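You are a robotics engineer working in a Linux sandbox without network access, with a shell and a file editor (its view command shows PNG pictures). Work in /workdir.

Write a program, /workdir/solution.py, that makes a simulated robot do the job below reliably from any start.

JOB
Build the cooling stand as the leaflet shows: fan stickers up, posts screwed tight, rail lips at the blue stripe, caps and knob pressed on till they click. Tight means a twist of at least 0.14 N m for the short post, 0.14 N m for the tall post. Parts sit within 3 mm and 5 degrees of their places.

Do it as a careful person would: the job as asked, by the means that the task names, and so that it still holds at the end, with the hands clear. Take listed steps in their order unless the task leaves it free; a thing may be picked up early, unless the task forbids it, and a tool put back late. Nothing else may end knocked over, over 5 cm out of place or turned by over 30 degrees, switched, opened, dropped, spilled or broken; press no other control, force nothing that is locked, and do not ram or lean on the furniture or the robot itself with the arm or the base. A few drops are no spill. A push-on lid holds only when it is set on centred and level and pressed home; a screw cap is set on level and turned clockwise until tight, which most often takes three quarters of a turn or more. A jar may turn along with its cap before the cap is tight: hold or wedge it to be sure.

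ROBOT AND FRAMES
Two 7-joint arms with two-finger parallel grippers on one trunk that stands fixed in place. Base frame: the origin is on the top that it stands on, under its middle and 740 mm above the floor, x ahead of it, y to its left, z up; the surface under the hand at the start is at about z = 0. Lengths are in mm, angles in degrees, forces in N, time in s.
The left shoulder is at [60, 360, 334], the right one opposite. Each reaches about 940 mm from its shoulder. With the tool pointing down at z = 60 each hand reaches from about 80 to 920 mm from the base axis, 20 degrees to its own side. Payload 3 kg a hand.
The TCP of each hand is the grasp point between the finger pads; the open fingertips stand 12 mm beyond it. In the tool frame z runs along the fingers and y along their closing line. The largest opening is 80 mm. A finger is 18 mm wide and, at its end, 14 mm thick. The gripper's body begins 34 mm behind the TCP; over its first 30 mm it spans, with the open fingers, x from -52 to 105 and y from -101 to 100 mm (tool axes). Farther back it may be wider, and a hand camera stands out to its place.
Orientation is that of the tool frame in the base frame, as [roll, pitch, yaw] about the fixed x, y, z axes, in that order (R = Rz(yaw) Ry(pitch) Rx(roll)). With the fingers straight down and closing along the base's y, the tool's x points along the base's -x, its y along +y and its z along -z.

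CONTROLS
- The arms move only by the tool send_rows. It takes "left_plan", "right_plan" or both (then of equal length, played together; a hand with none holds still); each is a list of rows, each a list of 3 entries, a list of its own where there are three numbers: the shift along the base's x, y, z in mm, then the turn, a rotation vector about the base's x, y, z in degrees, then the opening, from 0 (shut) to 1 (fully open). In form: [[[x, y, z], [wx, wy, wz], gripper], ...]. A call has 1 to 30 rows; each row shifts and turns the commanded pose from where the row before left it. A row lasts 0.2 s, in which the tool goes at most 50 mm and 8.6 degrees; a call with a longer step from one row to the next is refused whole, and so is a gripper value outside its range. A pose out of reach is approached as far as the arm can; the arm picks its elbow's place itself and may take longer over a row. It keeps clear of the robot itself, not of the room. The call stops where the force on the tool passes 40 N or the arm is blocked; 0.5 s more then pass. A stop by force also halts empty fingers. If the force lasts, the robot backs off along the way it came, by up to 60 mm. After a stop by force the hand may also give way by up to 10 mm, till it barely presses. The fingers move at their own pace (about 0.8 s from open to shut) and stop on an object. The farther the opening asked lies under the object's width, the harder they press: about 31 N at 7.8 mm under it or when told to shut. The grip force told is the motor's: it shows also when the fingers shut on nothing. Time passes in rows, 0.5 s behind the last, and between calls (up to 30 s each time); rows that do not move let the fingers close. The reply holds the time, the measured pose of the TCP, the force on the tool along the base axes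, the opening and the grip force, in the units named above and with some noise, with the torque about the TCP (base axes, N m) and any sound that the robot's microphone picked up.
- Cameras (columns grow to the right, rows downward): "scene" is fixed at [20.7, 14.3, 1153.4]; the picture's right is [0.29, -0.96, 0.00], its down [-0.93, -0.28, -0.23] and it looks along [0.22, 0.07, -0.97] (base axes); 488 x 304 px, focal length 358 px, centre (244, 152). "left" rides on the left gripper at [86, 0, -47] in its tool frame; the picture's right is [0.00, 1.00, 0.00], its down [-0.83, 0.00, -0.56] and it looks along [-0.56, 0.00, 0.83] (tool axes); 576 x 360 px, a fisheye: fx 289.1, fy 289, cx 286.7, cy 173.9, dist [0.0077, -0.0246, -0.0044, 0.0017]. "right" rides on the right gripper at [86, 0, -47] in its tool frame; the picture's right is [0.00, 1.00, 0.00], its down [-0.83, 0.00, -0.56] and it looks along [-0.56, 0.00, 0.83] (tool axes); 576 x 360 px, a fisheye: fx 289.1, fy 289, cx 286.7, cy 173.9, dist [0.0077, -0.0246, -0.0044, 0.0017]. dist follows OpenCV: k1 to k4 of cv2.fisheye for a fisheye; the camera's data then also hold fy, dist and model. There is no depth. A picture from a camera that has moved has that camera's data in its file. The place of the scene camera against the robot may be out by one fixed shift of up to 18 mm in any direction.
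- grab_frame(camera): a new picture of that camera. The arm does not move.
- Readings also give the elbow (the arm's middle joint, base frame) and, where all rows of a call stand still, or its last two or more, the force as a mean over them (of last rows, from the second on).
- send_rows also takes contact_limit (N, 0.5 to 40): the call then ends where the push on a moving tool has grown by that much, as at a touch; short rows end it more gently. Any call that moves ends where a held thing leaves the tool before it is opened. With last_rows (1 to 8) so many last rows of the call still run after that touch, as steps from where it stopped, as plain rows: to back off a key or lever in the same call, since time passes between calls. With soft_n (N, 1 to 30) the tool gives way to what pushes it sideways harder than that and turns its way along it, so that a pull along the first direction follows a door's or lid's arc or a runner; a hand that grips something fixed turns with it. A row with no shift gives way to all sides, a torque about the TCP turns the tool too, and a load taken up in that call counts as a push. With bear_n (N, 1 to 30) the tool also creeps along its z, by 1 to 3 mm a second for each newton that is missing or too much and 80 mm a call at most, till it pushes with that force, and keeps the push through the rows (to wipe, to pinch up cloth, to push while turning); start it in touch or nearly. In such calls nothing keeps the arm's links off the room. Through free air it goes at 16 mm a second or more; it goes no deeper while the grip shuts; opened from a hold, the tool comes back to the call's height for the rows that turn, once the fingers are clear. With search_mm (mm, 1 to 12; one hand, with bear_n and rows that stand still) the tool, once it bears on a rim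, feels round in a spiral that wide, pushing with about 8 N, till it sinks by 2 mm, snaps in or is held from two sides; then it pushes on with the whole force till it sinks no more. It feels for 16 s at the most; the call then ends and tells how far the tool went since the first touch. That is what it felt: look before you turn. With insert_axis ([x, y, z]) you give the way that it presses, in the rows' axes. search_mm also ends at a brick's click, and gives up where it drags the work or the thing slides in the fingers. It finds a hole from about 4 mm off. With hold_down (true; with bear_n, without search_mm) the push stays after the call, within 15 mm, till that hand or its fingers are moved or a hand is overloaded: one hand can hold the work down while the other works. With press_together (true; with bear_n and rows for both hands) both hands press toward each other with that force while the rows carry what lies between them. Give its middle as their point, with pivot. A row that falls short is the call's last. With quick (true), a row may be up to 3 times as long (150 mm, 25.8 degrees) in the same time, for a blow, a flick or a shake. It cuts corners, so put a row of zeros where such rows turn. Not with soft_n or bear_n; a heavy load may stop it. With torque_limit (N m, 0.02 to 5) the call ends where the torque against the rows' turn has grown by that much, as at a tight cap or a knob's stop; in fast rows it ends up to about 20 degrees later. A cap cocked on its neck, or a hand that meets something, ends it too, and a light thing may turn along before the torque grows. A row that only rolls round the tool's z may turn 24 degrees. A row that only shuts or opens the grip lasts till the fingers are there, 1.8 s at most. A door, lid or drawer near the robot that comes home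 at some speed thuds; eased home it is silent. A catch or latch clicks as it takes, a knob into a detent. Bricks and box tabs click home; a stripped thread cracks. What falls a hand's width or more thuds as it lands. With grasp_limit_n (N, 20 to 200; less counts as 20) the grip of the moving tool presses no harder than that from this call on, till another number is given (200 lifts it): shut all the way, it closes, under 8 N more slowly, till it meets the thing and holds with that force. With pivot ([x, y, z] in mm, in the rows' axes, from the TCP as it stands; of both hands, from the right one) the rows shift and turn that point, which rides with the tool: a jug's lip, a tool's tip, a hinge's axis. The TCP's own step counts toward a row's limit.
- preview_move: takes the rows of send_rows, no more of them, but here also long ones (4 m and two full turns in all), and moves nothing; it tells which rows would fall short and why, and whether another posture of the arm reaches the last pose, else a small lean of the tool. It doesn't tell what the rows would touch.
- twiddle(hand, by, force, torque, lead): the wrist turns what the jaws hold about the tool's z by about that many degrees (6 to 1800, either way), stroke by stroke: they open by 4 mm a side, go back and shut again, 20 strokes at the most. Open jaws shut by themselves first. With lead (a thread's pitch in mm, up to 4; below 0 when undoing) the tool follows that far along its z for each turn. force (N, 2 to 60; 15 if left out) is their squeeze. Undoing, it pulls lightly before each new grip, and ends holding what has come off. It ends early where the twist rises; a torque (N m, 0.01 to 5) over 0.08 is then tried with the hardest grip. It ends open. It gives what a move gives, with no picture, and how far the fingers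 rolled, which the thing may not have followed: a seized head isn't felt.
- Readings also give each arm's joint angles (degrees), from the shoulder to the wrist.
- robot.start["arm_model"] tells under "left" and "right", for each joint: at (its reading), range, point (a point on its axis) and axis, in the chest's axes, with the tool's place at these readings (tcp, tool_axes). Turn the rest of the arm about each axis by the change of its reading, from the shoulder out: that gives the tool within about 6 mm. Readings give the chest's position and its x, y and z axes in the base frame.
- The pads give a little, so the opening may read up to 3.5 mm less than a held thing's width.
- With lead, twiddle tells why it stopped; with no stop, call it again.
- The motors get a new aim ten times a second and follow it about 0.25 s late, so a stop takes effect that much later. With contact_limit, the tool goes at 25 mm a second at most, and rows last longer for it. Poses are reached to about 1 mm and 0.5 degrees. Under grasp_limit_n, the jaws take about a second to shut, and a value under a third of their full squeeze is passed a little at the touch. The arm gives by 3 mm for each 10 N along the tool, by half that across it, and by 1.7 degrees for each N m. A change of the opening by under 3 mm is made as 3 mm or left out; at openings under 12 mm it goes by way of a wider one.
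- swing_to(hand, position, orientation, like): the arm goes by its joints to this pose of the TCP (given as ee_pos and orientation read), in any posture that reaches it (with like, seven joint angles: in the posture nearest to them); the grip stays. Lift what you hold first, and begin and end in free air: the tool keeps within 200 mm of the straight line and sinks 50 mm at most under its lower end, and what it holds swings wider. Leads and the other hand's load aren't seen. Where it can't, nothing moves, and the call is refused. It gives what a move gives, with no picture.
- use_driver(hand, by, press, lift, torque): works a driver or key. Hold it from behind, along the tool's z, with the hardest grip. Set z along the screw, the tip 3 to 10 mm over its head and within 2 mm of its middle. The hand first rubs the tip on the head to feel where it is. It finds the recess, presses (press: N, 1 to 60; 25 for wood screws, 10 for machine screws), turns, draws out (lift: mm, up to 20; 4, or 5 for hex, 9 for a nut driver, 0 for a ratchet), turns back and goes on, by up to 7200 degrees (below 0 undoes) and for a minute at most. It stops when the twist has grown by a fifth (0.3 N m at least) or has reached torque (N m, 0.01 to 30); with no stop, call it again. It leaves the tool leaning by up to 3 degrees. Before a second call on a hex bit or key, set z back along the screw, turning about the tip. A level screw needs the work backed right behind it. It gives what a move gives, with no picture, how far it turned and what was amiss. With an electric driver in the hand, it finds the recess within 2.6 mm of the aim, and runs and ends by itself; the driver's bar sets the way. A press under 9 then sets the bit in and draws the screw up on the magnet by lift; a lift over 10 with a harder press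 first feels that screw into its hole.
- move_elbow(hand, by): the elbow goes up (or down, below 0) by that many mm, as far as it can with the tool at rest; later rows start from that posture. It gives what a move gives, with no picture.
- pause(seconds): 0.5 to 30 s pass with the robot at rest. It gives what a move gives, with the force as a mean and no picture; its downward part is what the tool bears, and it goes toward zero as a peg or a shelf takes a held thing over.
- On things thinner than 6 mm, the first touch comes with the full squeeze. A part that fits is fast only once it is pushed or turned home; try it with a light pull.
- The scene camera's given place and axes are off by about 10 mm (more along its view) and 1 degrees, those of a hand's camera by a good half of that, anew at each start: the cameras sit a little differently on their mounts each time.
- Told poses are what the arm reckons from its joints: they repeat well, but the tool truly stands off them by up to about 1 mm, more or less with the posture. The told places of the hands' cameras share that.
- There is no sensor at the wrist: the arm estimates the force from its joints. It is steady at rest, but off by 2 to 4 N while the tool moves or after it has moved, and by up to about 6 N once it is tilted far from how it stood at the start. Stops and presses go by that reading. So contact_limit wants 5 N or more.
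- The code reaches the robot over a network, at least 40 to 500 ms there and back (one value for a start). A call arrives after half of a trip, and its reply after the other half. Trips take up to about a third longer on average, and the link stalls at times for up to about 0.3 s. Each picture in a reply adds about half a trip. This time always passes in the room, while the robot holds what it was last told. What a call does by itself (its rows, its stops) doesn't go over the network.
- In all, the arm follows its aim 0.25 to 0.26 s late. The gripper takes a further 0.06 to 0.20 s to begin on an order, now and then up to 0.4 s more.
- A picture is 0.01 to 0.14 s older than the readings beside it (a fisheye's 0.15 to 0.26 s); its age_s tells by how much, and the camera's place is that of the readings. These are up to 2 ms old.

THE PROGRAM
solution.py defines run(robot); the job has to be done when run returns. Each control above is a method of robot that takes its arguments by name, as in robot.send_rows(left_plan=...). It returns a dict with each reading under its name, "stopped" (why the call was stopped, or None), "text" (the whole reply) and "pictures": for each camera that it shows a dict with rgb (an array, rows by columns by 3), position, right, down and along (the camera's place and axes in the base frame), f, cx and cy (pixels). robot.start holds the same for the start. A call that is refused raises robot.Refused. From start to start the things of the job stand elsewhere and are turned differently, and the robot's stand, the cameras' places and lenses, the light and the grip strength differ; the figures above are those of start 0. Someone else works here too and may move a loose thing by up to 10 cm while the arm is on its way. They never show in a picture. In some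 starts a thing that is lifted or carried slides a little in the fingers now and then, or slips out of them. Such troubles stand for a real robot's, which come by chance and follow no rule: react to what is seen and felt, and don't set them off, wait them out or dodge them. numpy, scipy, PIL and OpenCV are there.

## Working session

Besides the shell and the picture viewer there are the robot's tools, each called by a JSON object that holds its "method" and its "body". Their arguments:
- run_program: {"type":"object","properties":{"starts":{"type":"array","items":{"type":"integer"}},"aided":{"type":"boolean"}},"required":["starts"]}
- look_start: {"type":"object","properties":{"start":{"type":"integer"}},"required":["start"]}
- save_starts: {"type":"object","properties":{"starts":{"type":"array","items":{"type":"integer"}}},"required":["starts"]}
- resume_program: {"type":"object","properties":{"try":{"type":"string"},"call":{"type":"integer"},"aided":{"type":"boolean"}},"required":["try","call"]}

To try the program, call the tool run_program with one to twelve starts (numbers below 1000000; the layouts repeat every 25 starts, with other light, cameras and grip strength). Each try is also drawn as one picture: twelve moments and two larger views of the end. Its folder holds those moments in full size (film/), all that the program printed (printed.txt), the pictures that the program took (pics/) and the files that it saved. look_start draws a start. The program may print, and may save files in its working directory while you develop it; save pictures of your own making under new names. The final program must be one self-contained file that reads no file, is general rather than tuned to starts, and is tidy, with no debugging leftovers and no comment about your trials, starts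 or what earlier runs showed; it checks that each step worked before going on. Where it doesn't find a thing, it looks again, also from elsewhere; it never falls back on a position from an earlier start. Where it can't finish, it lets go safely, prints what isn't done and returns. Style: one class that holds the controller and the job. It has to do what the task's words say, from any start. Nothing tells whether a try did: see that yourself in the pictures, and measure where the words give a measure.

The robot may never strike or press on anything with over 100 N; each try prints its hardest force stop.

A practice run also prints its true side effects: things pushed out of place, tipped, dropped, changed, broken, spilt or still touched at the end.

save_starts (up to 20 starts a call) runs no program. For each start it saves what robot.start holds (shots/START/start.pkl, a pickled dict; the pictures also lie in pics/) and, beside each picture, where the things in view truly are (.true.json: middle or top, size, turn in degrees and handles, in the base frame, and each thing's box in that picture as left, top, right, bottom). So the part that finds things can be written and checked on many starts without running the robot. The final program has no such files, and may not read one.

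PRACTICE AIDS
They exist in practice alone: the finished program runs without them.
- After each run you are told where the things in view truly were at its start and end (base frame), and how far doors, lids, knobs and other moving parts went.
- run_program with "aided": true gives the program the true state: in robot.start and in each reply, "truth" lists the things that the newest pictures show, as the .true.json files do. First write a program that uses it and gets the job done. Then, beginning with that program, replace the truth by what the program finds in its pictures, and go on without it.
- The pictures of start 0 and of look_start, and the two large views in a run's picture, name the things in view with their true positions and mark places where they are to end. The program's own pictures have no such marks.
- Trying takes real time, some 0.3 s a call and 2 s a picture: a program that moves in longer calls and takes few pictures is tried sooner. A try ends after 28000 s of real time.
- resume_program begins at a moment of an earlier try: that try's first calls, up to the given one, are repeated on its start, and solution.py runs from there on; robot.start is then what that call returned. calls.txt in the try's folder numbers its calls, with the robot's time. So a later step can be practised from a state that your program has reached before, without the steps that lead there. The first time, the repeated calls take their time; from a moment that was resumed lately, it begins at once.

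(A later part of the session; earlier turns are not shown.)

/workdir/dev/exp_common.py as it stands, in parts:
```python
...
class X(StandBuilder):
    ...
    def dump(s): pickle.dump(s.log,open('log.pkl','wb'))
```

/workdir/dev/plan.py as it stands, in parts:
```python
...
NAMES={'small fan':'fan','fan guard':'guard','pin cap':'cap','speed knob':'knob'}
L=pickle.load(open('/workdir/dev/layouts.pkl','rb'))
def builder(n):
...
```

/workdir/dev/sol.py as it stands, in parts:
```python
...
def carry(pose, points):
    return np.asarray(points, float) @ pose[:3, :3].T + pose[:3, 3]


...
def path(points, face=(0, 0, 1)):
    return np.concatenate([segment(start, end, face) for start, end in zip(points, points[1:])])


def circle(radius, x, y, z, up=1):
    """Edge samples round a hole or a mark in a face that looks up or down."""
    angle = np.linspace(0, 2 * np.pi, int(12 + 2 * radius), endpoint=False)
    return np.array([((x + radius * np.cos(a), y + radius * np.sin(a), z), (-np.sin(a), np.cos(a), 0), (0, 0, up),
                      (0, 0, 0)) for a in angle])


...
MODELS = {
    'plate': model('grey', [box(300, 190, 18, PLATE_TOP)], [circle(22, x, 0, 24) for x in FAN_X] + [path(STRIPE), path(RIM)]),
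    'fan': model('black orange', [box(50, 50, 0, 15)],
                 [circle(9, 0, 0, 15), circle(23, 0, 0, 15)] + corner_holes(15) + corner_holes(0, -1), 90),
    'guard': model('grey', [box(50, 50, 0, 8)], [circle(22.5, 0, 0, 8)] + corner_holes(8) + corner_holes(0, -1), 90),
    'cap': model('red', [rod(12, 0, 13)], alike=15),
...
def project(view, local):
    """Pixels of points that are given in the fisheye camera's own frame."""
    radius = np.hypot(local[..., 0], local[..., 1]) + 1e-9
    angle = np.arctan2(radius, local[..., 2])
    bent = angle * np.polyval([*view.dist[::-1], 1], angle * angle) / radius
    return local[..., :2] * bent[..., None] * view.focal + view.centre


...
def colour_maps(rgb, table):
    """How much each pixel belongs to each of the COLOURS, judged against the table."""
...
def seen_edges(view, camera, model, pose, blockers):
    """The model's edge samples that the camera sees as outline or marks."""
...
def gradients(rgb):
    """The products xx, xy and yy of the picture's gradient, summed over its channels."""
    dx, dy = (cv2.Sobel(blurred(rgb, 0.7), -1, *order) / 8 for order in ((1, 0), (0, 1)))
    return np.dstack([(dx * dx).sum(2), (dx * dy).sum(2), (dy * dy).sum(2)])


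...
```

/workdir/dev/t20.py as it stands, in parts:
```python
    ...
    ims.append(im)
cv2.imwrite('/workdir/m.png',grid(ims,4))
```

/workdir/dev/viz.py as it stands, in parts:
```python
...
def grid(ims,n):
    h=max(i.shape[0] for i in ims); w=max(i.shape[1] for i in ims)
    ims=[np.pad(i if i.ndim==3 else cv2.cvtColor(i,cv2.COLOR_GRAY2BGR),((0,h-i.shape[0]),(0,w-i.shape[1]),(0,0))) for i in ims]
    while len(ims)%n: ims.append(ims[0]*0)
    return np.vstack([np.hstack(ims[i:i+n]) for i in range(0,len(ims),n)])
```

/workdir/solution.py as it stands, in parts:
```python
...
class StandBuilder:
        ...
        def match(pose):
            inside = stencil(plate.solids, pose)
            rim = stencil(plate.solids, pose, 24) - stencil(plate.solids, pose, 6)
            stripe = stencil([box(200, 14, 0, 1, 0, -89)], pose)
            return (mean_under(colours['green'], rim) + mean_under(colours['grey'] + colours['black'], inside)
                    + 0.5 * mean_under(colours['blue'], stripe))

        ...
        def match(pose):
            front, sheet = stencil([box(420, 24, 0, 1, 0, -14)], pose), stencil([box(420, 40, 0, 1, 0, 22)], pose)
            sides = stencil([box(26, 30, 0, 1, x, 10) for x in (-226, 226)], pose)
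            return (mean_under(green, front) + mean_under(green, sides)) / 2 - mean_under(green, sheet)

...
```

View /workdir/runs/018_start22/film.png

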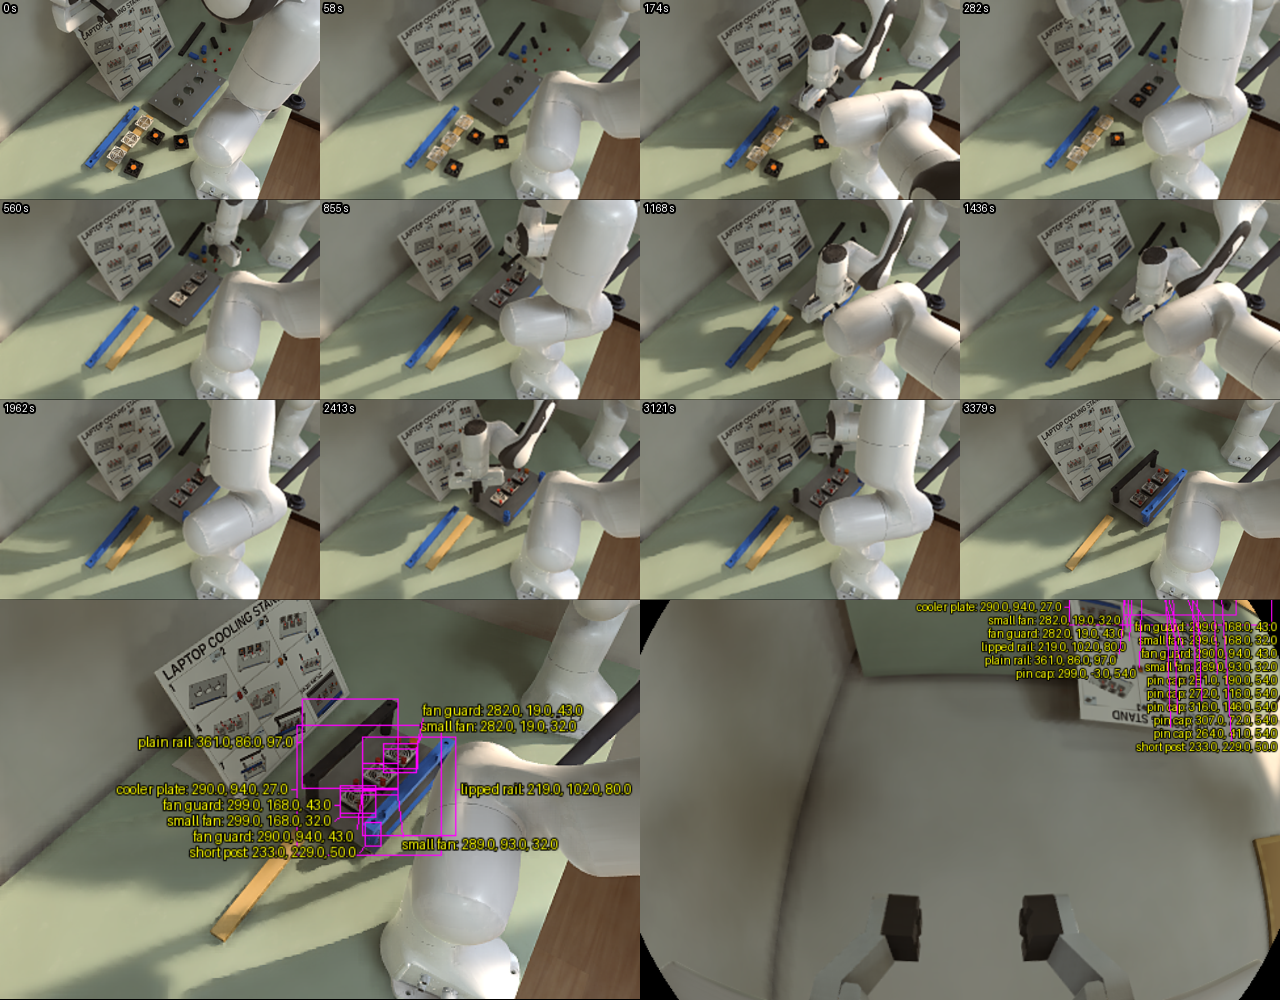

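```bash
cd /workdir && grep END runs/018*/debug.log; ls -l --time-style=full-iso runs/018*/film.png runs/018*/solution.py | cut -c30-; cat > dev/lg.py <<'EOF'
import sys,re
run,a,b=sys.argv[1],int(sys.argv[2]),int(sys.argv[3]); n=0
for l in open(f'/workdir/runs/{run}/debug.log'):
    m=re.match(r'  #(\d+) ',l)
    if m: n=int(m[1])
    if a<=n<=b:
        if 'grab_frame' in l or l.startswith(' view') or ('preview' in l and 'fall short' not in l): continue
        l=l.rstrip().replace('send_rows ','').replace(', ',',').replace('left_p=','L').replace('right_=','R').replace('[0.0,0.0,0.0]','0').replace('the force on the tool changed by as much as was asked; the commanded pose now lies on the row\'s line,as far along as the tool got','CONTACT').replace('; the commanded pose is now the measured one','').replace('-0.0','0').replace('.0,',',').replace('.0]',']')
        if len(sys.argv)<5: l=re.sub(r' q\[[^\]]*\]','',l); l=re.sub(r'(-> t\S+ \[[^\]]*\]) \[[^\]]*\]',r'\1',l); l=re.sub(r'positi=.*like=','',l)
        print(l.strip()[:330])
EOF
python3 dev/lg.py 018_start22 65 104
```

```text
runs/018_start1/debug.log:END 1721.5 1233s real 1115 calls
runs/018_start13/debug.log:END 1564.3 1112s real 836 calls
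runs/018_start22/debug.log:END 3379.2 2761s real 2581 calls
059 1970-01-01 00:00:00.000000000 +0000 runs/018_start1/film.png
506 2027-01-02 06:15:18.147594742 +0000 runs/018_start1/solution.py
744 1970-01-01 00:00:00.000000000 +0000 runs/018_start13/film.png
506 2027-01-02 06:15:18.530581876 +0000 runs/018_start13/solution.py
160 1970-01-01 00:00:00.000000000 +0000 runs/018_start22/film.png
506 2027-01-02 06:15:18.818255012 +0000 runs/018_start22/solution.py
#65 R(1,0,0,0.75) -> t124.9 [264.4,125.5,167.9] F[1.1,-0.5,-0.1] T-0.3 w59.8 g0.1
#66 swing_to hand=left [0,-65,0,110,0,90,0] -> t127.0 [229.9,360.4,788.1] F[0.6,-0.4,1.8] T0.12 w79.9 g0.1
#67 swing_to hand=right [76,23,-3,100,-7,67,92] -> t128.8 [260.1,224,233.2] F[-0.4,0.7,0.2] T-0.15 w59.8 g0.1
#68 swing_to hand=right [55,42,24,72,-17,70,80] -> t130.4 [293.4,342.4,254.7] F[-0.1,1,-0.2] T-0.24 w59.8 g0.1
#69 swing_to hand=right [54,56,24,75,-25,54,84] -> t131.7 [294.4,342.3,74.8] F[0.3,1.5,1.4] T-0.11 w59.8 g0.0
#71 R(1,0,0,0.75) -> t132.7 [294.1,342.1,74.3] F[0.3,1.6,1.5] T-0.1 w59.8 g0.1
fit pick_up fan v18 x[ 0.2  0.1  0.   0.   0.  -0.1] d[0.1 0.1 0. ] share 0.98 n244 fill 0.85
#73 R(2,[-0.2,0,0],[-0.1,0,0],0.75) -> t134.0 [294.1,342,74.3] F[0.3,1.6,1.5] T-0.1 w59.8 g0.1
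#74 R(2,[-0.2,0.1,0],[-0.1,0,0],0.75) -> t135.1 [293.2,341.7,74.2] F[0.9,1.7,1.3] T-0.16 w59.8 g0.0
#75 R(2,[0.7,0.4,0.1],[-0.1,0,0],0.75) -> t136.1 [294.2,342.2,74.1] F[0.1,1.5,1.2] T-0.1 w59.8 g0.1
#76 R(16,[-0.3,-0.1,-56.8],[-0.1,0,0],0.75) contac=10 -> t139.9 [293.9,342.6,17.6] F[0.2,0,2] T-0.24 w59.8 g0.1
#77 R(4,[0,-0.5,-3.3],[0.4,0.2,0],0.75) contac=10 -> t141.4 [293.9,342.3,14.2] F[0.3,0.7,1] T09 w59.8 g0.0
#78 R(2,[0,-0.2,0.1],[0,-0.1,-0.5],0.75) -> t142.5 [293.9,342.3,14.2] F[0.3,0.9,0.7] T09 w59.8 g0.0
#79 R(1,0,0,0.0) -> t144.2 [294.3,341.7,14.2] F[0.3,0.9,0.6] T-0.1 w49.3 g27.5
#80 R(4,[0,0,60],0,0.0) -> t145.7 [294.9,341.6,74.2] F[-0.5,0.1,-0.7] T03 w49.3 g26.8
#81 swing_to hand=left [45,-65,0,110,0,90,0] -> t147.8 [180.6,239.3,787.8] F[0.5,1.6,0.6] T0.03 w79.9 g0.1
#82 swing_to hand=right [60,23,11,100,-12,67,77] -> t149.7 [287.4,216.6,238.6] F[0,1.4,-0.7] T0.02 w49.3 g26.6
#83 swing_to hand=right [65,26,0,120,0,33,71] -> t151.3 [302.1,168.8,97.5] F[-0.6,2.1,1.2] T-0.29 w49.3 g27.2
#85 R(1,0,0,0.0) -> t152.3 [301.9,169,97.6] F[-0.5,2.1,1.2] T-0.29 w49.3 g26.9
fit find_in_hand fan v19 x[-0.5 -0.   0.7 -0.  -0.1 -0. ] d[0.2 0.1 0.1] share 0.85 n226 fill 0.39
fit find_seat plate v19 x[-0.3  0.5  0.2 -0.  -0.   0. ] d[0.1 0.1 0.1] share 0.82 n615 fill 0.91
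#87 R(2,[-0.8,0.3,1.2],[0.2,0,0],0.0) -> t153.7 [301.5,169,98.9] F[-0.5,1.3,-0.5] T-0.24 w49.3 g26.5
#88 R(2,[-0.4,0.3,-0.1],[0.1,0,0],0.0) -> t154.8 [301.4,169.1,98.9] F[-0.5,1.3,-0.5] T-0.24 w49.3 g27.5
#89 R(2,[-0.3,0.2,-0.1],[0.1,0,0],0.0) -> t155.8 [300.3,169.3,98.9] F[0,1.4,-0.1] T-0.11 w49.3 g27.0
#90 R(8,[0.8,0,-24.1],[-0.3,-0.2,0],0.0) contac=10 -> t158.1 [301.4,169.1,75.2] F[-0.2,1.4,0.9] T-0.15 w49.3 g26.7
#91 R(1,0,0,0.0) -> t158.9 [301.3,169.1,75.3] F[-0.2,1.4,0.9] T-0.15 w49.3 g26.8
fit find_in_hand fan v20 x[-0.  0. -0. -0. -0. -0.] d[0.2 0.1 0.1] share 0.88 n226 fill 0.41
fit find_seat plate v20 x[ 0.3 -0.   0.1 -0.  -0.   0. ] d[0.1 0.1 0.1] share 0.86 n522 fill 0.90
#93 R(2,[0.1,0.2,-0.6],[-0.1,0.2,0.1],0.0) -> t160.4 [300.7,170.1,74.3] F[-0.2,0.8,0.8] T09 w49.3 g27.1
#94 R(2,[0.7,-0.8,0.4],[-0.1,0.2,0.1],0.0) -> t161.4 [302.2,168.9,74.8] F[-0.5,1.2,-0.2] T-0.24 w49.3 g27.1
#95 R(2,[-0.8,0.4,-0.1],[0.1,-0.2,0.1],0.0) -> t162.5 [300.6,169.3,74.5] F[0.5,1,0.1] T-0.2 w49.3 g27.2
#96 R(2,[0.8,0,-3.3],[0.1,-0.2,0.1],0.0) contac=10 -> t163.5 [301.9,169.3,71.5] F[-0.5,1.2,0.6] T-0.16 w49.3 g26.5
#97 R(2,[-0.5,0,-0.8],[-0.1,0.2,0.1],0.0) -> t164.6 [301.9,169.1,70.4] F[-0.5,1.3,1] T-0.1 w49.3 g27.2
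#98 R(2,[-0.5,0.2,0.3],[-0.1,0.2,0.1],0.0) -> t165.6 [301,169.3,70.8] F[-0.1,0.8,0.5] T07 w49.3 g26.8
#99 R(2,[0.4,0,-0.1],[0.1,-0.2,-0.4],0.0) -> t166.7 [301.8,169.8,70.8] F[-0.4,0.2,0.6] T09 w49.3 g26.8
#100 R(27,[-0.4,-0.5,-33.1],[-0.1,0.2,0.1],0.0) contac=10 -> t172.8 [301.7,169.4,38.1] F[0.1,0.8,4.4] T0.02 w49.3 g26.5
#101 R(1,0,0,0.75) -> t173.8 [301.7,169.5,36.8] F[0.2,1,1.8] T-0.1 w60.5 g0.1
#102 R(4,[0,0,60],0,0.75) -> t175.3 [301.5,169.9,97.2] F[0.2,1,-1.1] T-0.27 w60.5 g0.1
#103 R(1,0,0,0.75) -> t176.1 [301.5,170,97.1] F[0.1,1,-1.1] T-0.26 w60.5 g0.0
fit find_seat plate v21 x[ 0.2 -0.1 -0.1 -0.  -0.  -0. ] d[0.1 0.1 0.1] share 0.87 n629 fill 0.93
fit check_seat fan v21 x[ 0.3  0.3 -0.4  0.1  0.1 -0. ] d[0.3 0.1 0.3] share 0.97 n182 fill 0.48
MOVE #104 fan at [289.1 482.9   0.3] left cost 13 tilt -0 to seat [ 0.  0. 24.]
```

```bash
cd /workdir && python3 dev/lg.py 018_start22 700 724 q; grep -c stroke runs/018_start22/debug.log; grep stroke runs/018_start22/debug.log | awk '{printf "%s:%s ",$2,$4}'
```

```text
#700 L(2,[-0.1,-0.5,-0.2],[0.2,-0.2,0],0.44) -> t994.9 [377.6,-116.6,77.9] [179.9,32.2,174.8] F[0.1,1,1] T08 w35.4 g0.1 q[103,36,-44,131,-32,7,94]
#701 L(2,[0.4,1,-0.3],[-0.1,0.2,0],0.44) -> t995.9 [378.2,-115.5,77] [179.9,32.2,174.8] F[-0.6,0,1] T0.17 w35.4 g0.1 q[103,36,-45,131,-32,7,94]
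#702 L(16,[-0.2,-0.1,-56.4],[-0.1,0.2,0],0.44) contac=10 -> t999.7 [378.1,-114.9,19.9] [-179.8,31.8,175] F[-0.2,-0.1,2.8] T0.19 w35.4 g0.0 q[100,46,-42,128,-30,1,97]
#703 L(3,[-0.1,-0.7,-2.3],[0.2,-0.2,0],0.44) contac=10 -> t1001.0 [378.1,-116.4,18] [179.7,31.8,174.8] F[-0.4,0.6,2.1] T0.16 w35.4 g0.1 q[100,46,-41,127,-30,2,96]
#704 L(2,[-0.1,0.8,-0.4],[-0.3,-0.2,-0.1],0.44) -> t1002.1 [377.8,-115,17.7] [-179.9,32.1,175] F[0.2,0,2.4] T0.16 w35.4 g0.1 q[101,47,-42,128,-30,1,97]
#705 L(2,[0.2,-0.6,-0.1],[0.1,0.1,-0.1],0.44) -> t1003.1 [378.3,-115.8,17.8] [-179.9,32.1,175] F[0.5,0.3,1.3] T0.12 w35.4 g0.1 q[101,47,-42,127,-30,1,97]
#706 L(2,[-0.3,0.2,-0.2],[0.1,0.1,-0.1],0.44) -> t1004.1 [378.1,-115.9,16.9] [179.8,31.9,174.4] F[0.2,0.6,2.3] T0.03 w35.4 g0.1 q[100,46,-41,127,-30,1,97]
#707 L(1,0,0,0.0) -> t1005.4 [378.1,-115.8,16.7] [179.8,31.9,174.4] F[0.1,0.7,2.3] T0.03 w24.1 g27.3 q[100,46,-41,127,-30,1,97]
#708 L(4,[0,0,60],0,0.0) -> t1006.9 [377.8,-115.4,77.2] [179.7,31.9,174.4] F[0.2,1.4,0.6] T0.03 w24.1 g27.2 q[103,36,-44,131,-31,7,93]
#709 swing_to hand=right positi=[224,-316,788] orient=[-180,45,-165] like=[15,-65,0,110,0,90,0] -> t1008.9 [225.2,-315.3,787.9] [-179.9,45.1,-164.9] F[-1.1,1.5,-1.1] T-0.31 w22.1 g0.1 q[15,-65,0,110,0,90,0]
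#710 swing_to hand=left positi=[317,-129,196] orient=[147,3,108] like=[97,13,-29,128,-41,43,29] -> t1011.3 [316.3,-129.4,195.6] [146.7,3.5,107.8] F[0.6,0.2,-0.2] T0.17 w24.1 g27.0 q[96,13,-27,128,-42,44,30]
#711 swing_to hand=left positi=[291,-120,84] orient=[-179,-58,29] like=[92,36,-13,115,-51,67,-34] -> t1013.7 [290.7,-119.5,83.7] [-179.9,-58.1,29.9] F[1,-0.4,5.5] T0.39 w24.1 g27.0 q[93,36,-14,115,-50,67,-34]
#712 preview_move L(6,[0.1,-0.2,-59.8],[0.3,0.1,-0.2],0.0) left hand would fall short: row 6 (row 6: the arm would meet the robot's body; short by 7.0 mm and 0.0 degrees; no clear posture reaches the last pose from here; it does with the tool turned by [0,-12,-9] degrees about the base axes)
TROUBLE #712 v81 the left hand cannot come down with the short post
#713 L(4,[0,0,60],0,0.0) -> t1015.4 [290.7,-119.4,144] [-179,-58,29.2] F[0,0,1.5] T0.03 w24.1 g27.4 q[92,28,-13,117,-50,72,-38]
#714 swing_to hand=right positi=[532,-206,543] orient=[163,20,-150] like=[53,-25,-34,115,7,70,-15] -> t1018.3 [532.8,-207.2,542.7] [162.8,20.5,-150] F[-0.4,0.3,-0.7] T07 w22.1 g0.0 q[51,-24,-33,115,8,70,-16]
#715 swing_to hand=right positi=[329,-360,669] orient=[-180,25,-180] like=[0,-55,0,120,0,90,0] REFUSED it found no way there; nothing moved
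#716 swing_to hand=right positi=[445,-313,625] orient=[168,23,-164] like=[26,-40,-16,117,4,80,-8] -> t1020.8 [445.7,-312.8,625.1] [167.6,22.6,-163.3] F[0.1,0.4,-1.4] T08 w22.1 g0.1 q[26,-39,-16,117,4,80,-8]
#717 swing_to hand=right positi=[329,-360,669] orient=[-180,25,-180] like=[0,-55,0,120,0,90,0] REFUSED it found no way there; nothing moved
#718 swing_to hand=right positi=[388,-345,653] orient=[173,24,-171] like=[13,-47,-8,119,2,85,-4] -> t1022.2 [387.5,-344.3,652.6] [173,23.8,-171.3] F[-0.3,2.2,-0.3] T-0.19 w22.1 g0.0 q[12,-47,-8,119,3,85,-4]
#719 swing_to hand=right positi=[329,-360,669] orient=[-180,25,-180] like=[0,-55,0,120,0,90,0] REFUSED it found no way there; nothing moved
#720 swing_to hand=right positi=[358,-354,663] orient=[176,24,-175] like=[6,-51,-4,119,1,87,-2] -> t1023.4 [357.6,-353.8,662.2] [176.4,24.6,-175.6] F[-0.7,1.3,0.6] T0.03 w22.1 g0.1 q[6,-51,-4,120,2,87,-2]
#721 swing_to hand=right positi=[329,-360,669] orient=[-180,25,-180] like=[0,-55,0,120,0,90,0] REFUSED it found no way there; nothing moved
#722 L(4,[0,0,60],0,0.0) -> t1024.4 [290.8,-119.4,148.6] [-179,-58,29.2] F[0.3,-0.3,0.4] T0.08 w24.1 g27.4 q[92,28,-13,117,-50,72,-38] left hand out of reach,approached as far as the arm can: row 1 (row 1: the arm would meet the other arm; short by 15.0 mm and 0.0 degrees)
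#723 L(4,[0,0,60],0,0.0) -> t1025.3 [290.9,-119.4,148.7] [-179,-58,29.2] F[0.3,-0.3,0.5] T0.08 w24.1 g27.0 q[92,28,-13,117,-50,72,-38] left hand out of reach,approached as far as the arm can: row 1 (row 1: the arm would meet the other arm; short by 20.0 mm and 0.0 degrees)
#724 L(4,[0,0,60],0,0.0) -> t1026.2 [290.9,-119.4,148.7] [-179,-58,29.2] F[0.5,-0.2,0.5] T0.09 w24.1 g27.0 q[92,28,-13,117,-50,72,-38] left hand out of reach,approached as far as the arm can: row 1 (row 1: the arm would meet the other arm; short by 20.0 mm and 0.0 degrees)
126
60:-0.05 45:0.17 45:0.00 45:0.01 45:-0.01 45:0.02 45:-0.01 45:-0.06 45:-0.02 45:-0.03 45:0.02 45:-0.02 45:-0.11 45:-0.02 45:-0.02 45:-0.03 45:-0.01 45:-0.02 45:0.01 45:0.02 45:-0.02 45:-0.03 45:0.00 45:0.01 45:0.03 45:0.07 45:-0.02 45:0.10 45:-0.01 45:0.09 45:-0.05 45:0.04 45:0.11 45:0.23 45:0.19 45:0.29 45:0.20 45:0.26 45:0.19 45:0.36 45:0.33 120:0.07 90:-0.09 90:-0.02 90:0.05 90:0.12 90:-0.03 90:0.08 90:-0.02 90:0.02 90:0.12 90:0.01 90:-0.03 90:0.00 90:0.03 90:-0.01 90:-0.19 90:0.01 90:0.14 90:0.23 90:0.23 120:-0.00 120:-0.03 120:-0.01 120:0.09 120:0.03 120:-0.05 120:0.02 120:-0.02 120:0.02 120:0.01 120:0.02 120:-0.06 120:-0.01 120:0.15 120:0.37 120:0.18 120:0.36 120:0.23 120:0.06 30:-0.02 30:0.04 30:0.01 30:-0.03 30:0.02 30:0.02 30:-0.02 30:-0.15 30:-0.00 30:-0.18 30:-0.07 30:0.02 30:-0.01 30:-0.02 30:-0.01 30:-0.03 30:0.01 30:-0.12 30:-0.02 30:-0.02 30:-0.02 30:-0.01 30:-0.17 30:-0.03 30:-0.03 30:-0.01 30:-0.03 30:-0.02 30:0.19 30:-0.11 30:-0.02 30:-0.02 30:0.00 30:0.05 30:-0.05 30:-0.03 30:0.02 30:0.01 30:-0.03 30:0.20 30:-0.02 30:-0.11 30:-0.01 30:0.02 30:0.26 30:0.22 
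```

```bash
cd /workdir && grep -h -o "heard[^|]*" runs/018*/debug.log | sort | uniq -c; cat > dev/tq.py <<'EOF'
import sys,re
run,a,b=sys.argv[1],int(sys.argv[2]),int(sys.argv[3]); n=0; o=''
for l in open(f'/workdir/runs/{run}/debug.log'):
    m=re.match(r'  #(\d+) send_rows \S+=\((\d+), (\[.*?\]), (\[.*?\]), (\S+)\).*-> t\S+ (\[.*?\]) (\[.*?\]) F(\[.*?\]) T(\S+) w(\S+)',l)
    if m:
        n=int(m[1])
        if a<=n<=b:
            sp=eval(m[4])[2]
            if 'torque' in l.split('->')[0]: o+=f'\n#{n} turn{sp:.0f}'+('!' if 'stopped' in l else '')+f' F{[round(x) for x in eval(m[8])]} '
            o+=f"{'o' if float(m[5])>0 else 'c'}{'' if abs(sp)<2 else round(sp)}:{m[9]} "
print(o)
EOF
python3 dev/tq.py 018_start22 2310 2499; python3 dev/tq.py 018_start22 1120 1266
```

```text
     12 heard: snap
o:0.17 c:0.15 
#2312 turn-30 F[-3, 3, 1] c-30:0.09 c:0.09 c:0.1 o:0.21 o:0.2 o:0.2 o30:0.19 o:0.26 o:0.26 o:0.18 c:0.18 
#2323 turn-30 F[2, 0, 0] c-30:0.17 c:0.17 c:0.17 o:0.19 o:0.19 o:0.19 o30:0.14 o:0.13 o:0.13 o:0.29 c:0.3 
#2334 turn-30 F[0, 1, 1] c-30:0.16 c:0.17 c:0.16 o:0.19 o:0.19 o:0.19 o30:0.28 o:0.27 o:0.26 o:0.06 c:0.01 
#2345 turn-30! F[0, -1, 1] c-30:0.33 c-2:0.23 c:0.22 c:0.22 o:0.22 o:0.22 o:0.22 o10:0.14 o:0.14 o:0.14 o:0.15 c:0.18 
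#2357 turn-30 F[-1, 3, 2] c-30:0.26 c:0.26 c:0.26 o:0.22 o:0.22 o:0.21 o30:0.04 o:0.21 o:0.09 o:0.17 c:0.23 
#2368 turn-30 F[1, 1, 0] c-30:0.1 c:0.12 c:0.27 o:0.25 o:0.24 o:0.25 o30:0.22 o:0.13 o:-0.01 o:0.25 c:0.32 
#2379 turn-30 F[1, -1, 2] c-30:0.21 c:0.21 c:0.21 o:0.24 o:0.24 o:0.24 o30:0.04 o:0.05 o:0.26 o:0.26 c:0.21 
#2390 turn-30 F[2, 4, 2] c-30:0.05 c:0.09 c:0.07 o:0.06 o:0.06 o:0.06 o30:0.33 o:0.11 o:0.11 o:0.31 c:0.3 
#2401 turn-30 F[3, 3, 0] c-30:0.14 c:0.14 c:0.14 o:0.14 o:0.13 o:0.13 o30:0.03 o:-0.03 o:0.13 o:0.2 c:0.22 
#2412 turn-30 F[1, 0, 0] c-30:0.18 c:0.18 c:0.18 o:0.21 o:0.21 o:0.21 o30:0.3 o:0.3 o:0.11 o:0.23 c:0.26 
#2423 turn-30 F[-1, 3, 0] c-30:0.28 c:0.28 c:0.28 o:0.09 o:0.09 o:0.08 o30:0.2 o:0.26 o:0.26 o:0.19 c:0.16 
#2434 turn-30 F[2, 4, 1] c-30:0.15 c:0.17 c:0.18 o:0.19 o:0.19 o:0.2 o30:0.15 o:0.21 o:0.13 o:0.28 c:0.34 
#2445 turn-30 F[0, 3, 1] c-30:0.26 c:0.27 c:0.23 o:0.37 o:0.37 o:0.36 o30:0.19 o:0.22 o:0.18 o:0.21 c:0.12 
#2456 turn-30 F[2, 1, -1] c-30:0.07 c:0.08 c:0.08 o:0.1 o:0.09 o:0.1 o30:0.1 o:0.26 o:0.13 o:0.3 c:0.31 
#2467 turn-30 F[1, 1, 0] c-30:0.27 c:0.25 c:0.25 o:0.23 o:0.23 o:0.23 o30:0.09 o:0.13 o:0.26 o:0.26 c:0.29 
#2478 turn-30! F[1, 1, 1] c-30:0.08 c-2:0.3 c:0.28 c:0.26 o:0.02 o:0.01 o:0.01 o16:0.24 o:0.25 o:0.1 o:0.13 c:0.14 
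#2490 turn-30! F[1, 0, 1] c-30:0.1 c-2:0.37 c:0.34 c:0.36 o:0.13 o:0.13 o:0.13 o:0.32 o:0.31 
c:-0.1 c:-0.09 o:-0.09 o:-0.09 o:-0.09 o45:-0.05 o:-0.09 o:-0.06 o:-0.05 c:-0.09 
#1130 turn-45 F[0, -2, 0] c-45:-0.06 c:-0.05 c:-0.05 o:-0.13 o:-0.14 o:-0.13 o45:-0.09 o:-0.02 o:-0.06 o:-0.04 c:-0.09 
#1141 turn-45 F[-3, -3, 0] c-45:0.06 c:0.06 c:0.06 o:0.11 o:0.11 o:0.11 o45:-0.11 o:-0.07 o:-0.08 o:-0.09 c:-0.09 
#1152 turn-45 F[0, -2, 0] c-45:-0.01 c:-0.02 c:-0.01 o:-0.04 o:-0.05 o:-0.05 o45:-0.19 o:-0.08 o:-0.13 o:-0.14 c:-0.22 
#1163 turn-45! F[-1, 1, 0] c-45:-0.02 c-2:0.03 c:0.04 c:0.04 o:-0.07 o:-0.07 o:-0.07 o13:-0.13 o:-0.22 o:-0.11 o:-0.01 c:0.04 
#1175 turn-45! F[0, 1, -1] c-45:-0.23 c-2:0.22 c:0.23 c:0.21 o:0.0 o:-0.01 o:-0.01 o13:-0.15 o:-0.2 o:-0.26 o:-0.31 c:-0.33 
#1187 turn-45! F[-1, 0, 0] c-45:-0.29 c-2:0.09 c:0.07 c:0.07 o:-0.12 o:-0.12 o:-0.12 o5:-0.13 o:-0.15 c:-0.18 
#1197 turn-45! F[-1, 1, 0] c-45:-0.2 c-2:0.41 c:0.37 c:0.36 o:0.08 o:0.07 o:0.08 o6:0.1 o:0.03 o:0.04 o:0.01 c:-0.03 
#1209 turn-45! F[0, 0, 0] c-45:-0.16 c-2:0.12 c:0.11 c:0.09 o:-0.09 o:-0.1 o:-0.09 o4:0.04 o:-0.07 o:-0.09 o:-0.14 c:-0.17 
#1221 turn-45! F[1, 0, -2] c-45:-0.18 c-2:0.28 c:0.28 c:0.28 o:0.02 o:0.03 o:0.02 o9:0.07 o:0.07 o:0.12 o:0.21 c:0.21 
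#1233 turn-45! F[0, 1, 0] c-45:-0.23 c-2:0.07 c:0.05 c:0.04 o:-0.15 o:-0.15 o:-0.14 o6:-0.04 o:-0.04 o:-0.04 o:0.02 c:-0.01 
#1245 turn-45! F[0, 1, -1] c-45:-0.26 c-2:0.23 c:0.18 c:0.13 o:-0.21 o:-0.21 o:-0.21 o5:0.05 o:0.08 o:-0.01 o:-0.12 c:-0.11 
#1257 turn-45! F[1, 2, 0] c-45:-0.28 c-2:0.25 c:0.22 c:0.19 o:-0.12 o:-0.12 o:-0.12 o:-0.14 o:-0.13 
```

```bash
cd /workdir && grep -E "^(MOVE|TROUBLE|END)" runs/018_start1/debug.log | cut -c1-130;  grep -E "^(MOVE|TROUBLE|END)" runs/018_start13/debug.log | cut -c1-130 | tail -14; grep -E "stopped|REFUSED|reach" runs/018_start1/debug.log | grep -v "as much as was asked" | sed -E 's/positi.*like=//; s/F\[.*g[0-9.]+ //' | cut -c1-300
```

```text
MOVE #72 fan at [277.8 382.7   0.3] right cost 7 tilt -0 to seat [-75.   0.  24.]
MOVE #116 fan at [115.5 514.1   0.3] left cost 30 tilt -0 to seat [ 0.  0. 24.]
MOVE #157 fan at [158.2 264.6   0.3] right cost 1 tilt -30 to table [290.  180.    0.3]
TROUBLE #168 v25 the right arm would not swing: it found no way there; nothing moved
MOVE #201 fan at [158.1 264.7   0.3] right cost 1 tilt -32 to table [213.5 249.5   0.3]
MOVE #229 fan at [213.5 249.5   0.3] right cost 6 tilt -0 to seat [75.  0. 24.]
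TROUBLE #257 v37 the fan is out of place in the fingers
MOVE #306 fan at [216.4 248.5   0.3] right cost 6 tilt -0 to seat [75.  0. 24.]
MOVE #353 guard at [359.7 270.1  12.3] right cost 2 tilt -0 to seat [-75.   0.  39.]
MOVE #396 guard at [358.3 367.8  12.6] right cost 3 tilt -0 to seat [ 0.  0. 39.]
TROUBLE #425 v57 the guard slipped out of the right hand
MOVE #460 guard at [359.4 439.9  12.3] left cost 7 tilt -0 to seat [ 0.  0. 39.]
TROUBLE #504 v68 the guard would not go onto its place
MOVE #549 guard at [359.8 439.3  12.3] left cost 7 tilt -0 to seat [ 0.  0. 39.]
TROUBLE #591 v80 the guard would not go onto its place
MOVE #640 guard at [359.9 439.2  12.6] left cost 7 tilt -0 to seat [ 0.  0. 39.]
TROUBLE #661 v90 the guard slipped out of the left hand
MOVE #691 guard at [ 581.6 -309.7   12.3] right cost 2 tilt 45 to table [ 560.  -360.     0.3]
TROUBLE #697 v99 the guard is no longer where it was
MOVE #731 knob at [ 364.7 -112.7    0.3] left cost 1 tilt -0 to table [260.  -90.    0.3]
MOVE #764 plain rail at [ 440.  -275.     0.3] right cost 2 tilt 15 to table [ 500.  -360.     0.3]
MOVE #797 knob at [260.  -90.    0.3] left cost 1 tilt -0 to table [440.  -30.    0.3]
MOVE #829 knob at [440.  -30.    0.3] left cost 1 tilt -0 to table [260.  -90.    0.3]
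MOVE #856 knob at [260.  -90.    0.3] left cost 1 tilt -0 to table [440.  -30.    0.3]
MOVE #883 knob at [440.  -30.    0.3] left cost 1 tilt -0 to table [260.  -90.    0.3]
TROUBLE #898 v118 the knob slipped out of the left hand
MOVE #930 knob at [445.4 -32.6   0.3] left cost 1 tilt -0 to table [260.  -90.    0.3]
MOVE #962 lipped rail at [527.6 346.2   0.3] left cost 5 tilt -0 to table [320.  180.    0.3]
MOVE #994 lipped rail at [320.  180.    0.3] left cost 5 tilt -0 to table [500.  360.    0.3]
MOVE #1025 knob at [260.  -90.    0.3] left cost 1 tilt -0 to table [440.  -30.    0.3]
MOVE #1055 knob at [440.  -30.    0.3] left cost 1 tilt -0 to table [260.  -90.    0.3]
MOVE #1082 knob at [260.  -90.    0.3] left cost 1 tilt -0 to table [440.  -30.    0.3]
TROUBLE #1109 v138 no guard could be brought within reach
END 1721.5 1233s real 1115 calls
TROUBLE #632 v74 the fingers did not shut on the cap
MOVE #666 cap at [  -9.5 -186.3    0.3] right cost 18 tilt -0 to seat [95. 20. 47.]
TROUBLE #667 v82 the right arm finds no clear way
MOVE #697 cap at [  -9.1 -185.6    0.3] right cost 18 tilt -0 to seat [95. 20. 47.]
TROUBLE #698 v90 the right arm finds no clear way
MOVE #732 cap at [ -10.  -186.5    0.3] right cost 18 tilt -0 to seat [95. 20. 47.]
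TROUBLE #733 v98 the right arm finds no clear way
MOVE #765 cap at [  -9.3 -186.2    0.3] right cost 18 tilt -0 to seat [95. 20. 47.]
TROUBLE #766 v106 the right arm finds no clear way
MOVE #796 cap at [  -9.2 -186.4    0.3] right cost 18 tilt -0 to seat [95. 20. 47.]
TROUBLE #797 v114 the right arm finds no clear way
MOVE #831 cap at [  -9.6 -186.3    0.3] right cost 24 tilt -0 to seat [95. 20. 47.]
TROUBLE #832 v122 the right arm finds no clear way
END 1564.3 1112s real 836 calls
  #2 swing_to hand=right [0, -55, 0, 120, 0, 90, 0] REFUSED it found no way there; nothing moved
  #4 swing_to hand=right [0, -55, 0, 120, 0, 90, 0] REFUSED it found no way there; nothing moved
  #55 swing_to hand=left [-15, -55, 0, 120, 0, 90, 0] REFUSED it found no way there; nothing moved
  #75 swing_to hand=left [0, -65, 0, 110, 0, 90, 0] REFUSED it found no way there; nothing moved
  #119 swing_to hand=right [0, -55, 0, 120, 0, 90, 0] REFUSED it found no way there; nothing moved
  #137 swing_to hand=left [20, 3, -31, 164, -79, 3, -42] REFUSED it found no way there; nothing moved
  #160 swing_to hand=left [45, -65, 0, 110, 0, 90, 0] REFUSED it found no way there; nothing moved
  #164 swing_to hand=right [55, 37, 23, 112, 33, 30, -105] REFUSED it found no way there; nothing moved
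  #166 swing_to hand=right [55, 37, 23, 112, 33, 30, -105] REFUSED it found no way there; nothing moved
  #168 swing_to hand=right [55, 37, 23, 112, 33, 30, -105] REFUSED it found no way there; nothing moved
  #171 swing_to hand=right [0, -55, 0, 120, 0, 90, 0] REFUSED it found no way there; nothing moved
  #187 swing_to hand=left [-15, -55, 0, 120, 0, 90, 0] REFUSED it found no way there; nothing moved
  #246 swing_to hand=right [0, -55, 0, 120, 0, 90, 0] REFUSED it found no way there; nothing moved
  #248 swing_to hand=right [0, -55, 0, 120, 0, 90, 0] REFUSED it found no way there; nothing moved
  #260 swing_to hand=left [30, -65, 0, 110, 0, 90, 0] REFUSED it found no way there; nothing moved
  #277 swing_to hand=right [0, -55, 0, 120, 0, 90, 0] REFUSED it found no way there; nothing moved
  #324 swing_to hand=right [0, -55, 0, 120, 0, 90, 0] REFUSED it found no way there; nothing moved
  #326 swing_to hand=right [0, -55, 0, 120, 0, 90, 0] REFUSED it found no way there; nothing moved
  #356 swing_to hand=left [15, -65, 0, 110, 0, 90, 0] REFUSED it found no way there; nothing moved
  #425 send_rows right_=(2, [0.6, -0.6, 0.3], [0.1, -0.2, -0.0], 0.0) -> t667.9 [257.8, 39.5, 75.8] [-179.8, 0.3, 173.5] q[67, 14, -3, 147, 1, 19, 70] stopped in row 2 (right hand): the held thing left the tool; the commanded pose is now the measured one
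  #430 swing_to hand=right [0, -55, 0, 120, 0, 90, 0] REFUSED it found no way there; nothing moved
  #446 swing_to hand=left [-15, -55, 0, 120, 0, 90, 0] REFUSED it found no way there; nothing moved
  #462 swing_to hand=right [0, -55, 0, 120, 0, 90, 0] REFUSED it found no way there; nothing moved
  #551 swing_to hand=right [0, -55, 0, 120, 0, 90, 0] REFUSED it found no way there; nothing moved
  #590 send_rows left_p=(10, [0.0, 0.0, 0.0], [0.0, 0.0, 0.0], 0.0) bear_n=10 search=4 insert=[0, 0, -1] -> t941.2 [251.8, 43.4, 62.6] [-179.9, -0.2, 173.2] q[60, 9, -1, 160, 2, 10, 50] the left tool went since the first touch: [-2.2, -0.4, -0.3] | stopped in row 10 (left hand): it sank and bears ag
  #624 swing_to hand=left [-15, -55, 0, 120, 0, 90, 0] REFUSED it found no way there; nothing moved
  #626 swing_to hand=left [-15, -55, 0, 120, 0, 90, 0] REFUSED it found no way there; nothing moved
  #642 swing_to hand=right [0, -55, 0, 120, 0, 90, 0] REFUSED it found no way there; nothing moved
  #661 swing_to hand=left [75, -4, -43, 143, 40, 48, 38] -> t1053.7 [399.9, 59.4, 213.0] [-167.4, -29.0, -149.5] q[72, -4, -39, 143, 40, 49, 38] stopped (left hand): the held thing left the tool; the commanded pose is now the measured one
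  #677 swing_to hand=left [-15, -55, 0, 120, 0, 90, 0] REFUSED it found no way there; nothing moved
  #701 swing_to hand=right [0, -55, 0, 120, 0, 90, 0] REFUSED it found no way there; nothing moved
  #717 swing_to hand=left [-15, -55, 0, 120, 0, 90, 0] REFUSED it found no way there; nothing moved
  #733 swing_to hand=right [0, -55, 0, 120, 0, 90, 0] REFUSED it found no way there; nothing moved
  #735 swing_to hand=right [0, -55, 0, 120, 0, 90, 0] REFUSED it found no way there; nothing moved
  #767 swing_to hand=left [-15, -55, 0, 120, 0, 90, 0] REFUSED it found no way there; nothing moved
  #800 swing_to hand=right [15, -65, 0, 110, 0, 90, 0] REFUSED it found no way there; nothing moved
  #898 send_rows left_p=(4, [0.0, 0.0, 60.0], [0.0, 0.0, 0.0], 0.0) -> t1407.4 [440.0, -30.6, 74.7] [-179.9, 0.1, -180.0] q[46, 25, 0, 128, 0, 27, 46] stopped in row 4 (left hand): the held thing left the tool; the commanded pose is now the measured one
  #916 swing_to hand=left [-15, -55, 0, 120, 0, 90, 0] REFUSED it found no way there; nothing moved
  #932 swing_to hand=right [0, -55, 0, 120, 0, 90, 0] REFUSED it found no way there; nothing moved
  #982 swing_to hand=left [67, 23, -41, 142, -144, -25, -5] REFUSED it found no way there; nothing moved
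  #1010 swing_to hand=left [80, -8, -58, 154, -101, 10, -56] REFUSED it found no way there; nothing moved
TROUBLE #1109 v138 no guard could be brought within reach
  #1112 swing_to hand=left [-15, -55, 0, 120, 0, 90, 0] REFUSED it found no way there; nothing moved
```

```bash
cd /workdir && cat > dev/dump.py <<'EOF'
import sys,time; sys.path.insert(0,'/workdir/dev')
import numpy as np, pickle, cv2
from sol import *
from viz import grid
np.set_printoptions(suppress=True,precision=1,linewidth=190)
def load(run): return pickle.load(open(f'/workdir/runs/{run}/dump.pkl','rb'))
def view(D,i,full=True):
    v=Record(**D['views'][i]); v.rgb=cv2.imdecode(v.rgb,1).astype(np.float32)
    if full: v.colours,v.gradients=colour_maps(v.rgb,D['tint'][v.hand]),gradients(v.rgb)
    return v
def overlay(v,items=(),scale=1,crop=None,gamma=.7,text=None):
    im=(255*(np.clip(v.rgb[:,:,::-1],0,255)/255)**gamma).astype(np.uint8)
    im=cv2.resize(im,None,fx=scale,fy=scale,interpolation=cv2.INTER_CUBIC)
    for m,P,bl in items:
        e=seen_edges(v,v.camera,m,P,bl)
        for p in project(v,carry(inv(v.camera)@P,e[:,0])): cv2.circle(im,tuple(np.round(((p+.5)*scale-.5)*4).astype(int)),2,(0,255,255),-1,shift=2)
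    if crop: im=im[int(crop[1]*scale):int(crop[3]*scale),int(crop[0]*scale):int(crop[2]*scale)]
    im=im[::-1,::-1].copy(); cv2.putText(im,text or f'v{v.n}',(4,im.shape[0]-6),0,.5,(0,255,255),1); return im
def around(v,point,size,scale,items=(),text=None):
    c=project(v,carry(inv(v.camera),np.array(point,float))); x=int(np.clip(c[0]-size/2,0,576-size)); y=int(np.clip(c[1]-size/2,0,360-size))
    return overlay(v,items,scale,(x,y,x+size,y+size),text=text)
if __name__=='__main__':
    # dump.py cols mode run:i,j run:k   mode: full | hand, + for overlays
    ims=[]; mode=sys.argv[2]
    for a in sys.argv[3:]:
        run,ids=a.split(':'); D=load(run)
        for i in map(int,ids.split(',')):
            v=view(D,i,False); it=[(MODELS[f[2]],f[7],f[6]) for f in D['fits'] if f[1]==[i]] if '+' in mode else []
            ims.append(overlay(v,it,1.5,(150,130,430,360)) if 'hand' in mode else overlay(v,it,.75 if 'small' in mode else 1))
    cv2.imwrite('/workdir/m.png',grid(ims,int(sys.argv[1])))
EOF
python3 dev/lg.py 018_start1 245 258 | grep -E "fit|swing|TROU" | cut -c1-170;  python3 dev/lg.py 018_start13 560 634 | grep -E "fit|swing|TROU|MOVE|stopped|reach" | cut -c1-220; python3 dev/dump.py 3 hand+ 018_start1:36,37,57 018_start13:63,64,74
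```

```text
#245 swing_to hand=right [34,-10,4,115,-4,63,-34] -> t402.1 [498.2,-27.6,457.8] F[1,0.8,-0.2] T0.05 w49.0 g32.4
#246 swing_to hand=right [0,-55,0,120,0,90,0] REFUSED it found no way there; nothing moved
#247 swing_to hand=right [17,-32,2,117,-2,77,-17] -> t404.5 [462.9,-224.2,594] F[2.6,1.7,0.5] T08 w49.0 g32.0
#248 swing_to hand=right [0,-55,0,120,0,90,0] REFUSED it found no way there; nothing moved
#249 swing_to hand=right [8,-44,1,119,-1,83,-9] -> t406.6 [406.1,-303.2,639.3] F[1.1,2.1,1.3] T-0.23 w49.0 g31.9
#250 swing_to hand=right [0,-55,0,120,0,90,0] -> t407.8 [328.9,-360.7,669.5] F[3.2,1.4,1.1] T-0.11 w49.0 g32.2
#251 swing_to hand=left [-38,-38,0,110,0,85,0] -> t410.5 [356.9,590,671.5] F[0.9,-2.6,1.6] T0.24 w79.8 g0.1
#252 swing_to hand=left [-105,-10,0,110,0,80,0] -> t413.2 [-71.2,849.5,466.6] F[2,-1.5,1.6] T0.08 w79.8 g0.0
#253 swing_to hand=right [31,-23,5,136,-3,55,-48] -> t415.9 [440.8,-88,403.7] F[2.1,0.2,-0.6] T0.13 w48.6 g31.0
#254 swing_to hand=right [62,8,11,152,-5,20,-96] -> t418.1 [180.7,48.5,98.5] F[1.6,1.7,0] T0.06 w48.6 g31.4
fit find_in_hand fan v37 x[ 1.4  0.4  2.1 -0.2 -0.9 -0. ] d[0.3 0.1 0.2] share 0.28 n225 fill 0.79
TROUBLE #257 v37 the fan is out of place in the fingers
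#561 swing_to hand=right [-37,4,31,112,-5,98,-5] -> t973.1 [495.5,-430,333.1] F[-3.4,-1.7,0.7] T0.06 w80.0 g0.1 head pan,tilt: [-2.6,62.9]
#564 swing_to hand=right [26,14,0,99,15,98,25] -> t977.9 [494.7,-79.2,333.3] F[-3.1,-1.3,2.6] T0.03 w80.0 g0.0 head pan,tilt: [-2.6,62.9]
#567 swing_to hand=right [35,-20,6,138,23,89,34] -> t982.1 [264.4,-80.4,333.2] F[-2.2,-1.7,-0.3] T03 w80.0 g0.1 head pan,tilt: [-2.6,62.9]
MOVE #569 cap at [ 247.6 -416.3    0.3] right cost 16 tilt -0 to seat [ 55. -20.  47.]
#571 swing_to hand=right [-6,-6,22,150,91,38,15] -> t1010.4 [495.9,-180.7,212.9] F[-2.1,3.4,1.5] T04 w21.8 g0.0 head pan,tilt: [-2.6,62.9]
#572 swing_to hand=right [-45,8,37,162,159,-13,-4] -> t1013.1 [247.5,-416.6,74.1] F[-2,0,0.4] T0.26 w21.8 g0.1 head pan,tilt: [-2.6,62.9]
fit pick_up cap v70 x[ 1.4 -0.2  0.   0.   0.   0. ] d[0.2 0.1 0. ] share 0.94 n78 fill 0.95
#586 swing_to hand=right [4,7,22,158,77,3,46] REFUSED it found no way there; nothing moved
#587 swing_to hand=right [-23,7,33,160,115,-5,25] -> t1035.6 [357.6,-388.1,74.6] F[-1,0.9,0] T0.09 w11.0 g23.9 head pan,tilt: [-2.6,62.9]
#588 swing_to hand=right [4,7,22,158,77,3,46] -> t1037.7 [423.1,-255.3,86.8] F[-1.7,1.2,1.2] T0.09 w11.0 g24.1 head pan,tilt: [-2.6,62.9]
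#589 swing_to hand=right [57,7,1,153,0,19,89] -> t1040.7 [280.4,-5.5,97.7] F[-1.7,0,0.8] T0.24 w11.0 g24.3 head pan,tilt: [-2.6,62.9]
fit find_in_hand cap v71 x[ 0.3  0.1  0.2 -0.   0.  -0. ] d[1.2 0.3 0.8] share 0.79 n34 fill 1.00
fit find_seat plate v71 x[ 0.5  0.3 -0.3 -0.   0.  -0.1] d[0.1 0.3 0.2] share 0.73 n422 fill 1.00
fit find_in_hand cap v72 x[ 0.   0.2  0.  -0.   0.1  0. ] d[1.2 0.4 0.8] share 0.79 n34 fill 1.00
fit find_seat plate v72 x[-0.  -0.  -0.6 -0.   0.  -0. ] d[0.1 0.5 0.2] share 0.67 n337 fill 1.00
#606 R(9,[-0.5,-0.7,-10],[0.1,0,0.1],0.0) contac=10 -> t1064.3 [281,-5.7,62.7] F[-1.4,0.9,1.4] T0.25 w11.0 g23.9 head pan,tilt: [-2.6,62.9] | stopped in row 9 (right hand): CONTACT
#607 R(4,[0.6,-0.3,-3.1],[-0.1,0.1,-0.4],0.0) contac=10 -> t1066.2 [281,-5.6,62.8] F[-2.3,0.4,0.3] T0.22 w11.0 g24.5 head pan,tilt: [-2.6,62.9] | stopped in row 4 (right hand): CONTACT
fit find_seat plate v73 x[-0.1  0.6 -0.6 -0.   0.   0. ] d[0.1 0.4 0.2] share 0.68 n462 fill 1.00
fit check_seat cap v73 x[-0.1 -0.3 -0.1 -0.   0.   0. ] d[0.7 0.5 0.9] share 1.00 n47 fill 1.00
MOVE #612 cap at [  71.8 -231.5    0.3] left cost 6 tilt -30 to table [ 290.  -150.     0.3]
#614 swing_to hand=right [35,-30,1,132,0,56,45] -> t1079.4 [434.9,-84,496.4] F[-1.8,1.2,0.2] T0.1 w22.0 g0.0 head pan,tilt: [-2.6,62.9]
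#615 swing_to hand=right [15,-65,0,110,0,90,0] REFUSED it found no way there; nothing moved
#616 swing_to hand=right [25,-48,0,121,0,73,23] -> t1082.4 [380.1,-205.6,674.2] F[0,3.1,1.8] T0.15 w22.0 g0.2 head pan,tilt: [-2.6,62.9]
#617 swing_to hand=right [15,-65,0,110,0,90,0] -> t1088.6 [224.4,-316.4,788.4] F[-0.2,3.4,1.8] T07 w22.0 g0.1 head pan,tilt: [-2.6,62.9]
#618 swing_to hand=left [12,-6,22,121,-53,53,40] -> t1091.2 [593.4,113.2,429.9] F[1.3,0.3,2.4] T01 w21.8 g0.1 head pan,tilt: [-2.6,62.9]
#619 swing_to hand=left [25,18,33,121,-80,35,59] -> t1093.8 [436,-151.5,223.9] F[1.5,0.3,2] T-0.17 w21.8 g0.1 head pan,tilt: [-2.6,62.9]
#620 swing_to hand=left [38,43,43,121,-107,17,79] -> t1096.4 [72.7,-231.8,77.1] F[1,0.3,0.1] T0.0 w21.8 g0.0 head pan,tilt: [-2.6,62.9]
fit pick_up cap v74 x[0.6 0.5 0.  0.  0.  0. ] d[0.1 0.2 0. ] share 0.88 n78 fill 1.00
TROUBLE #632 v74 the fingers did not shut on the cap
```

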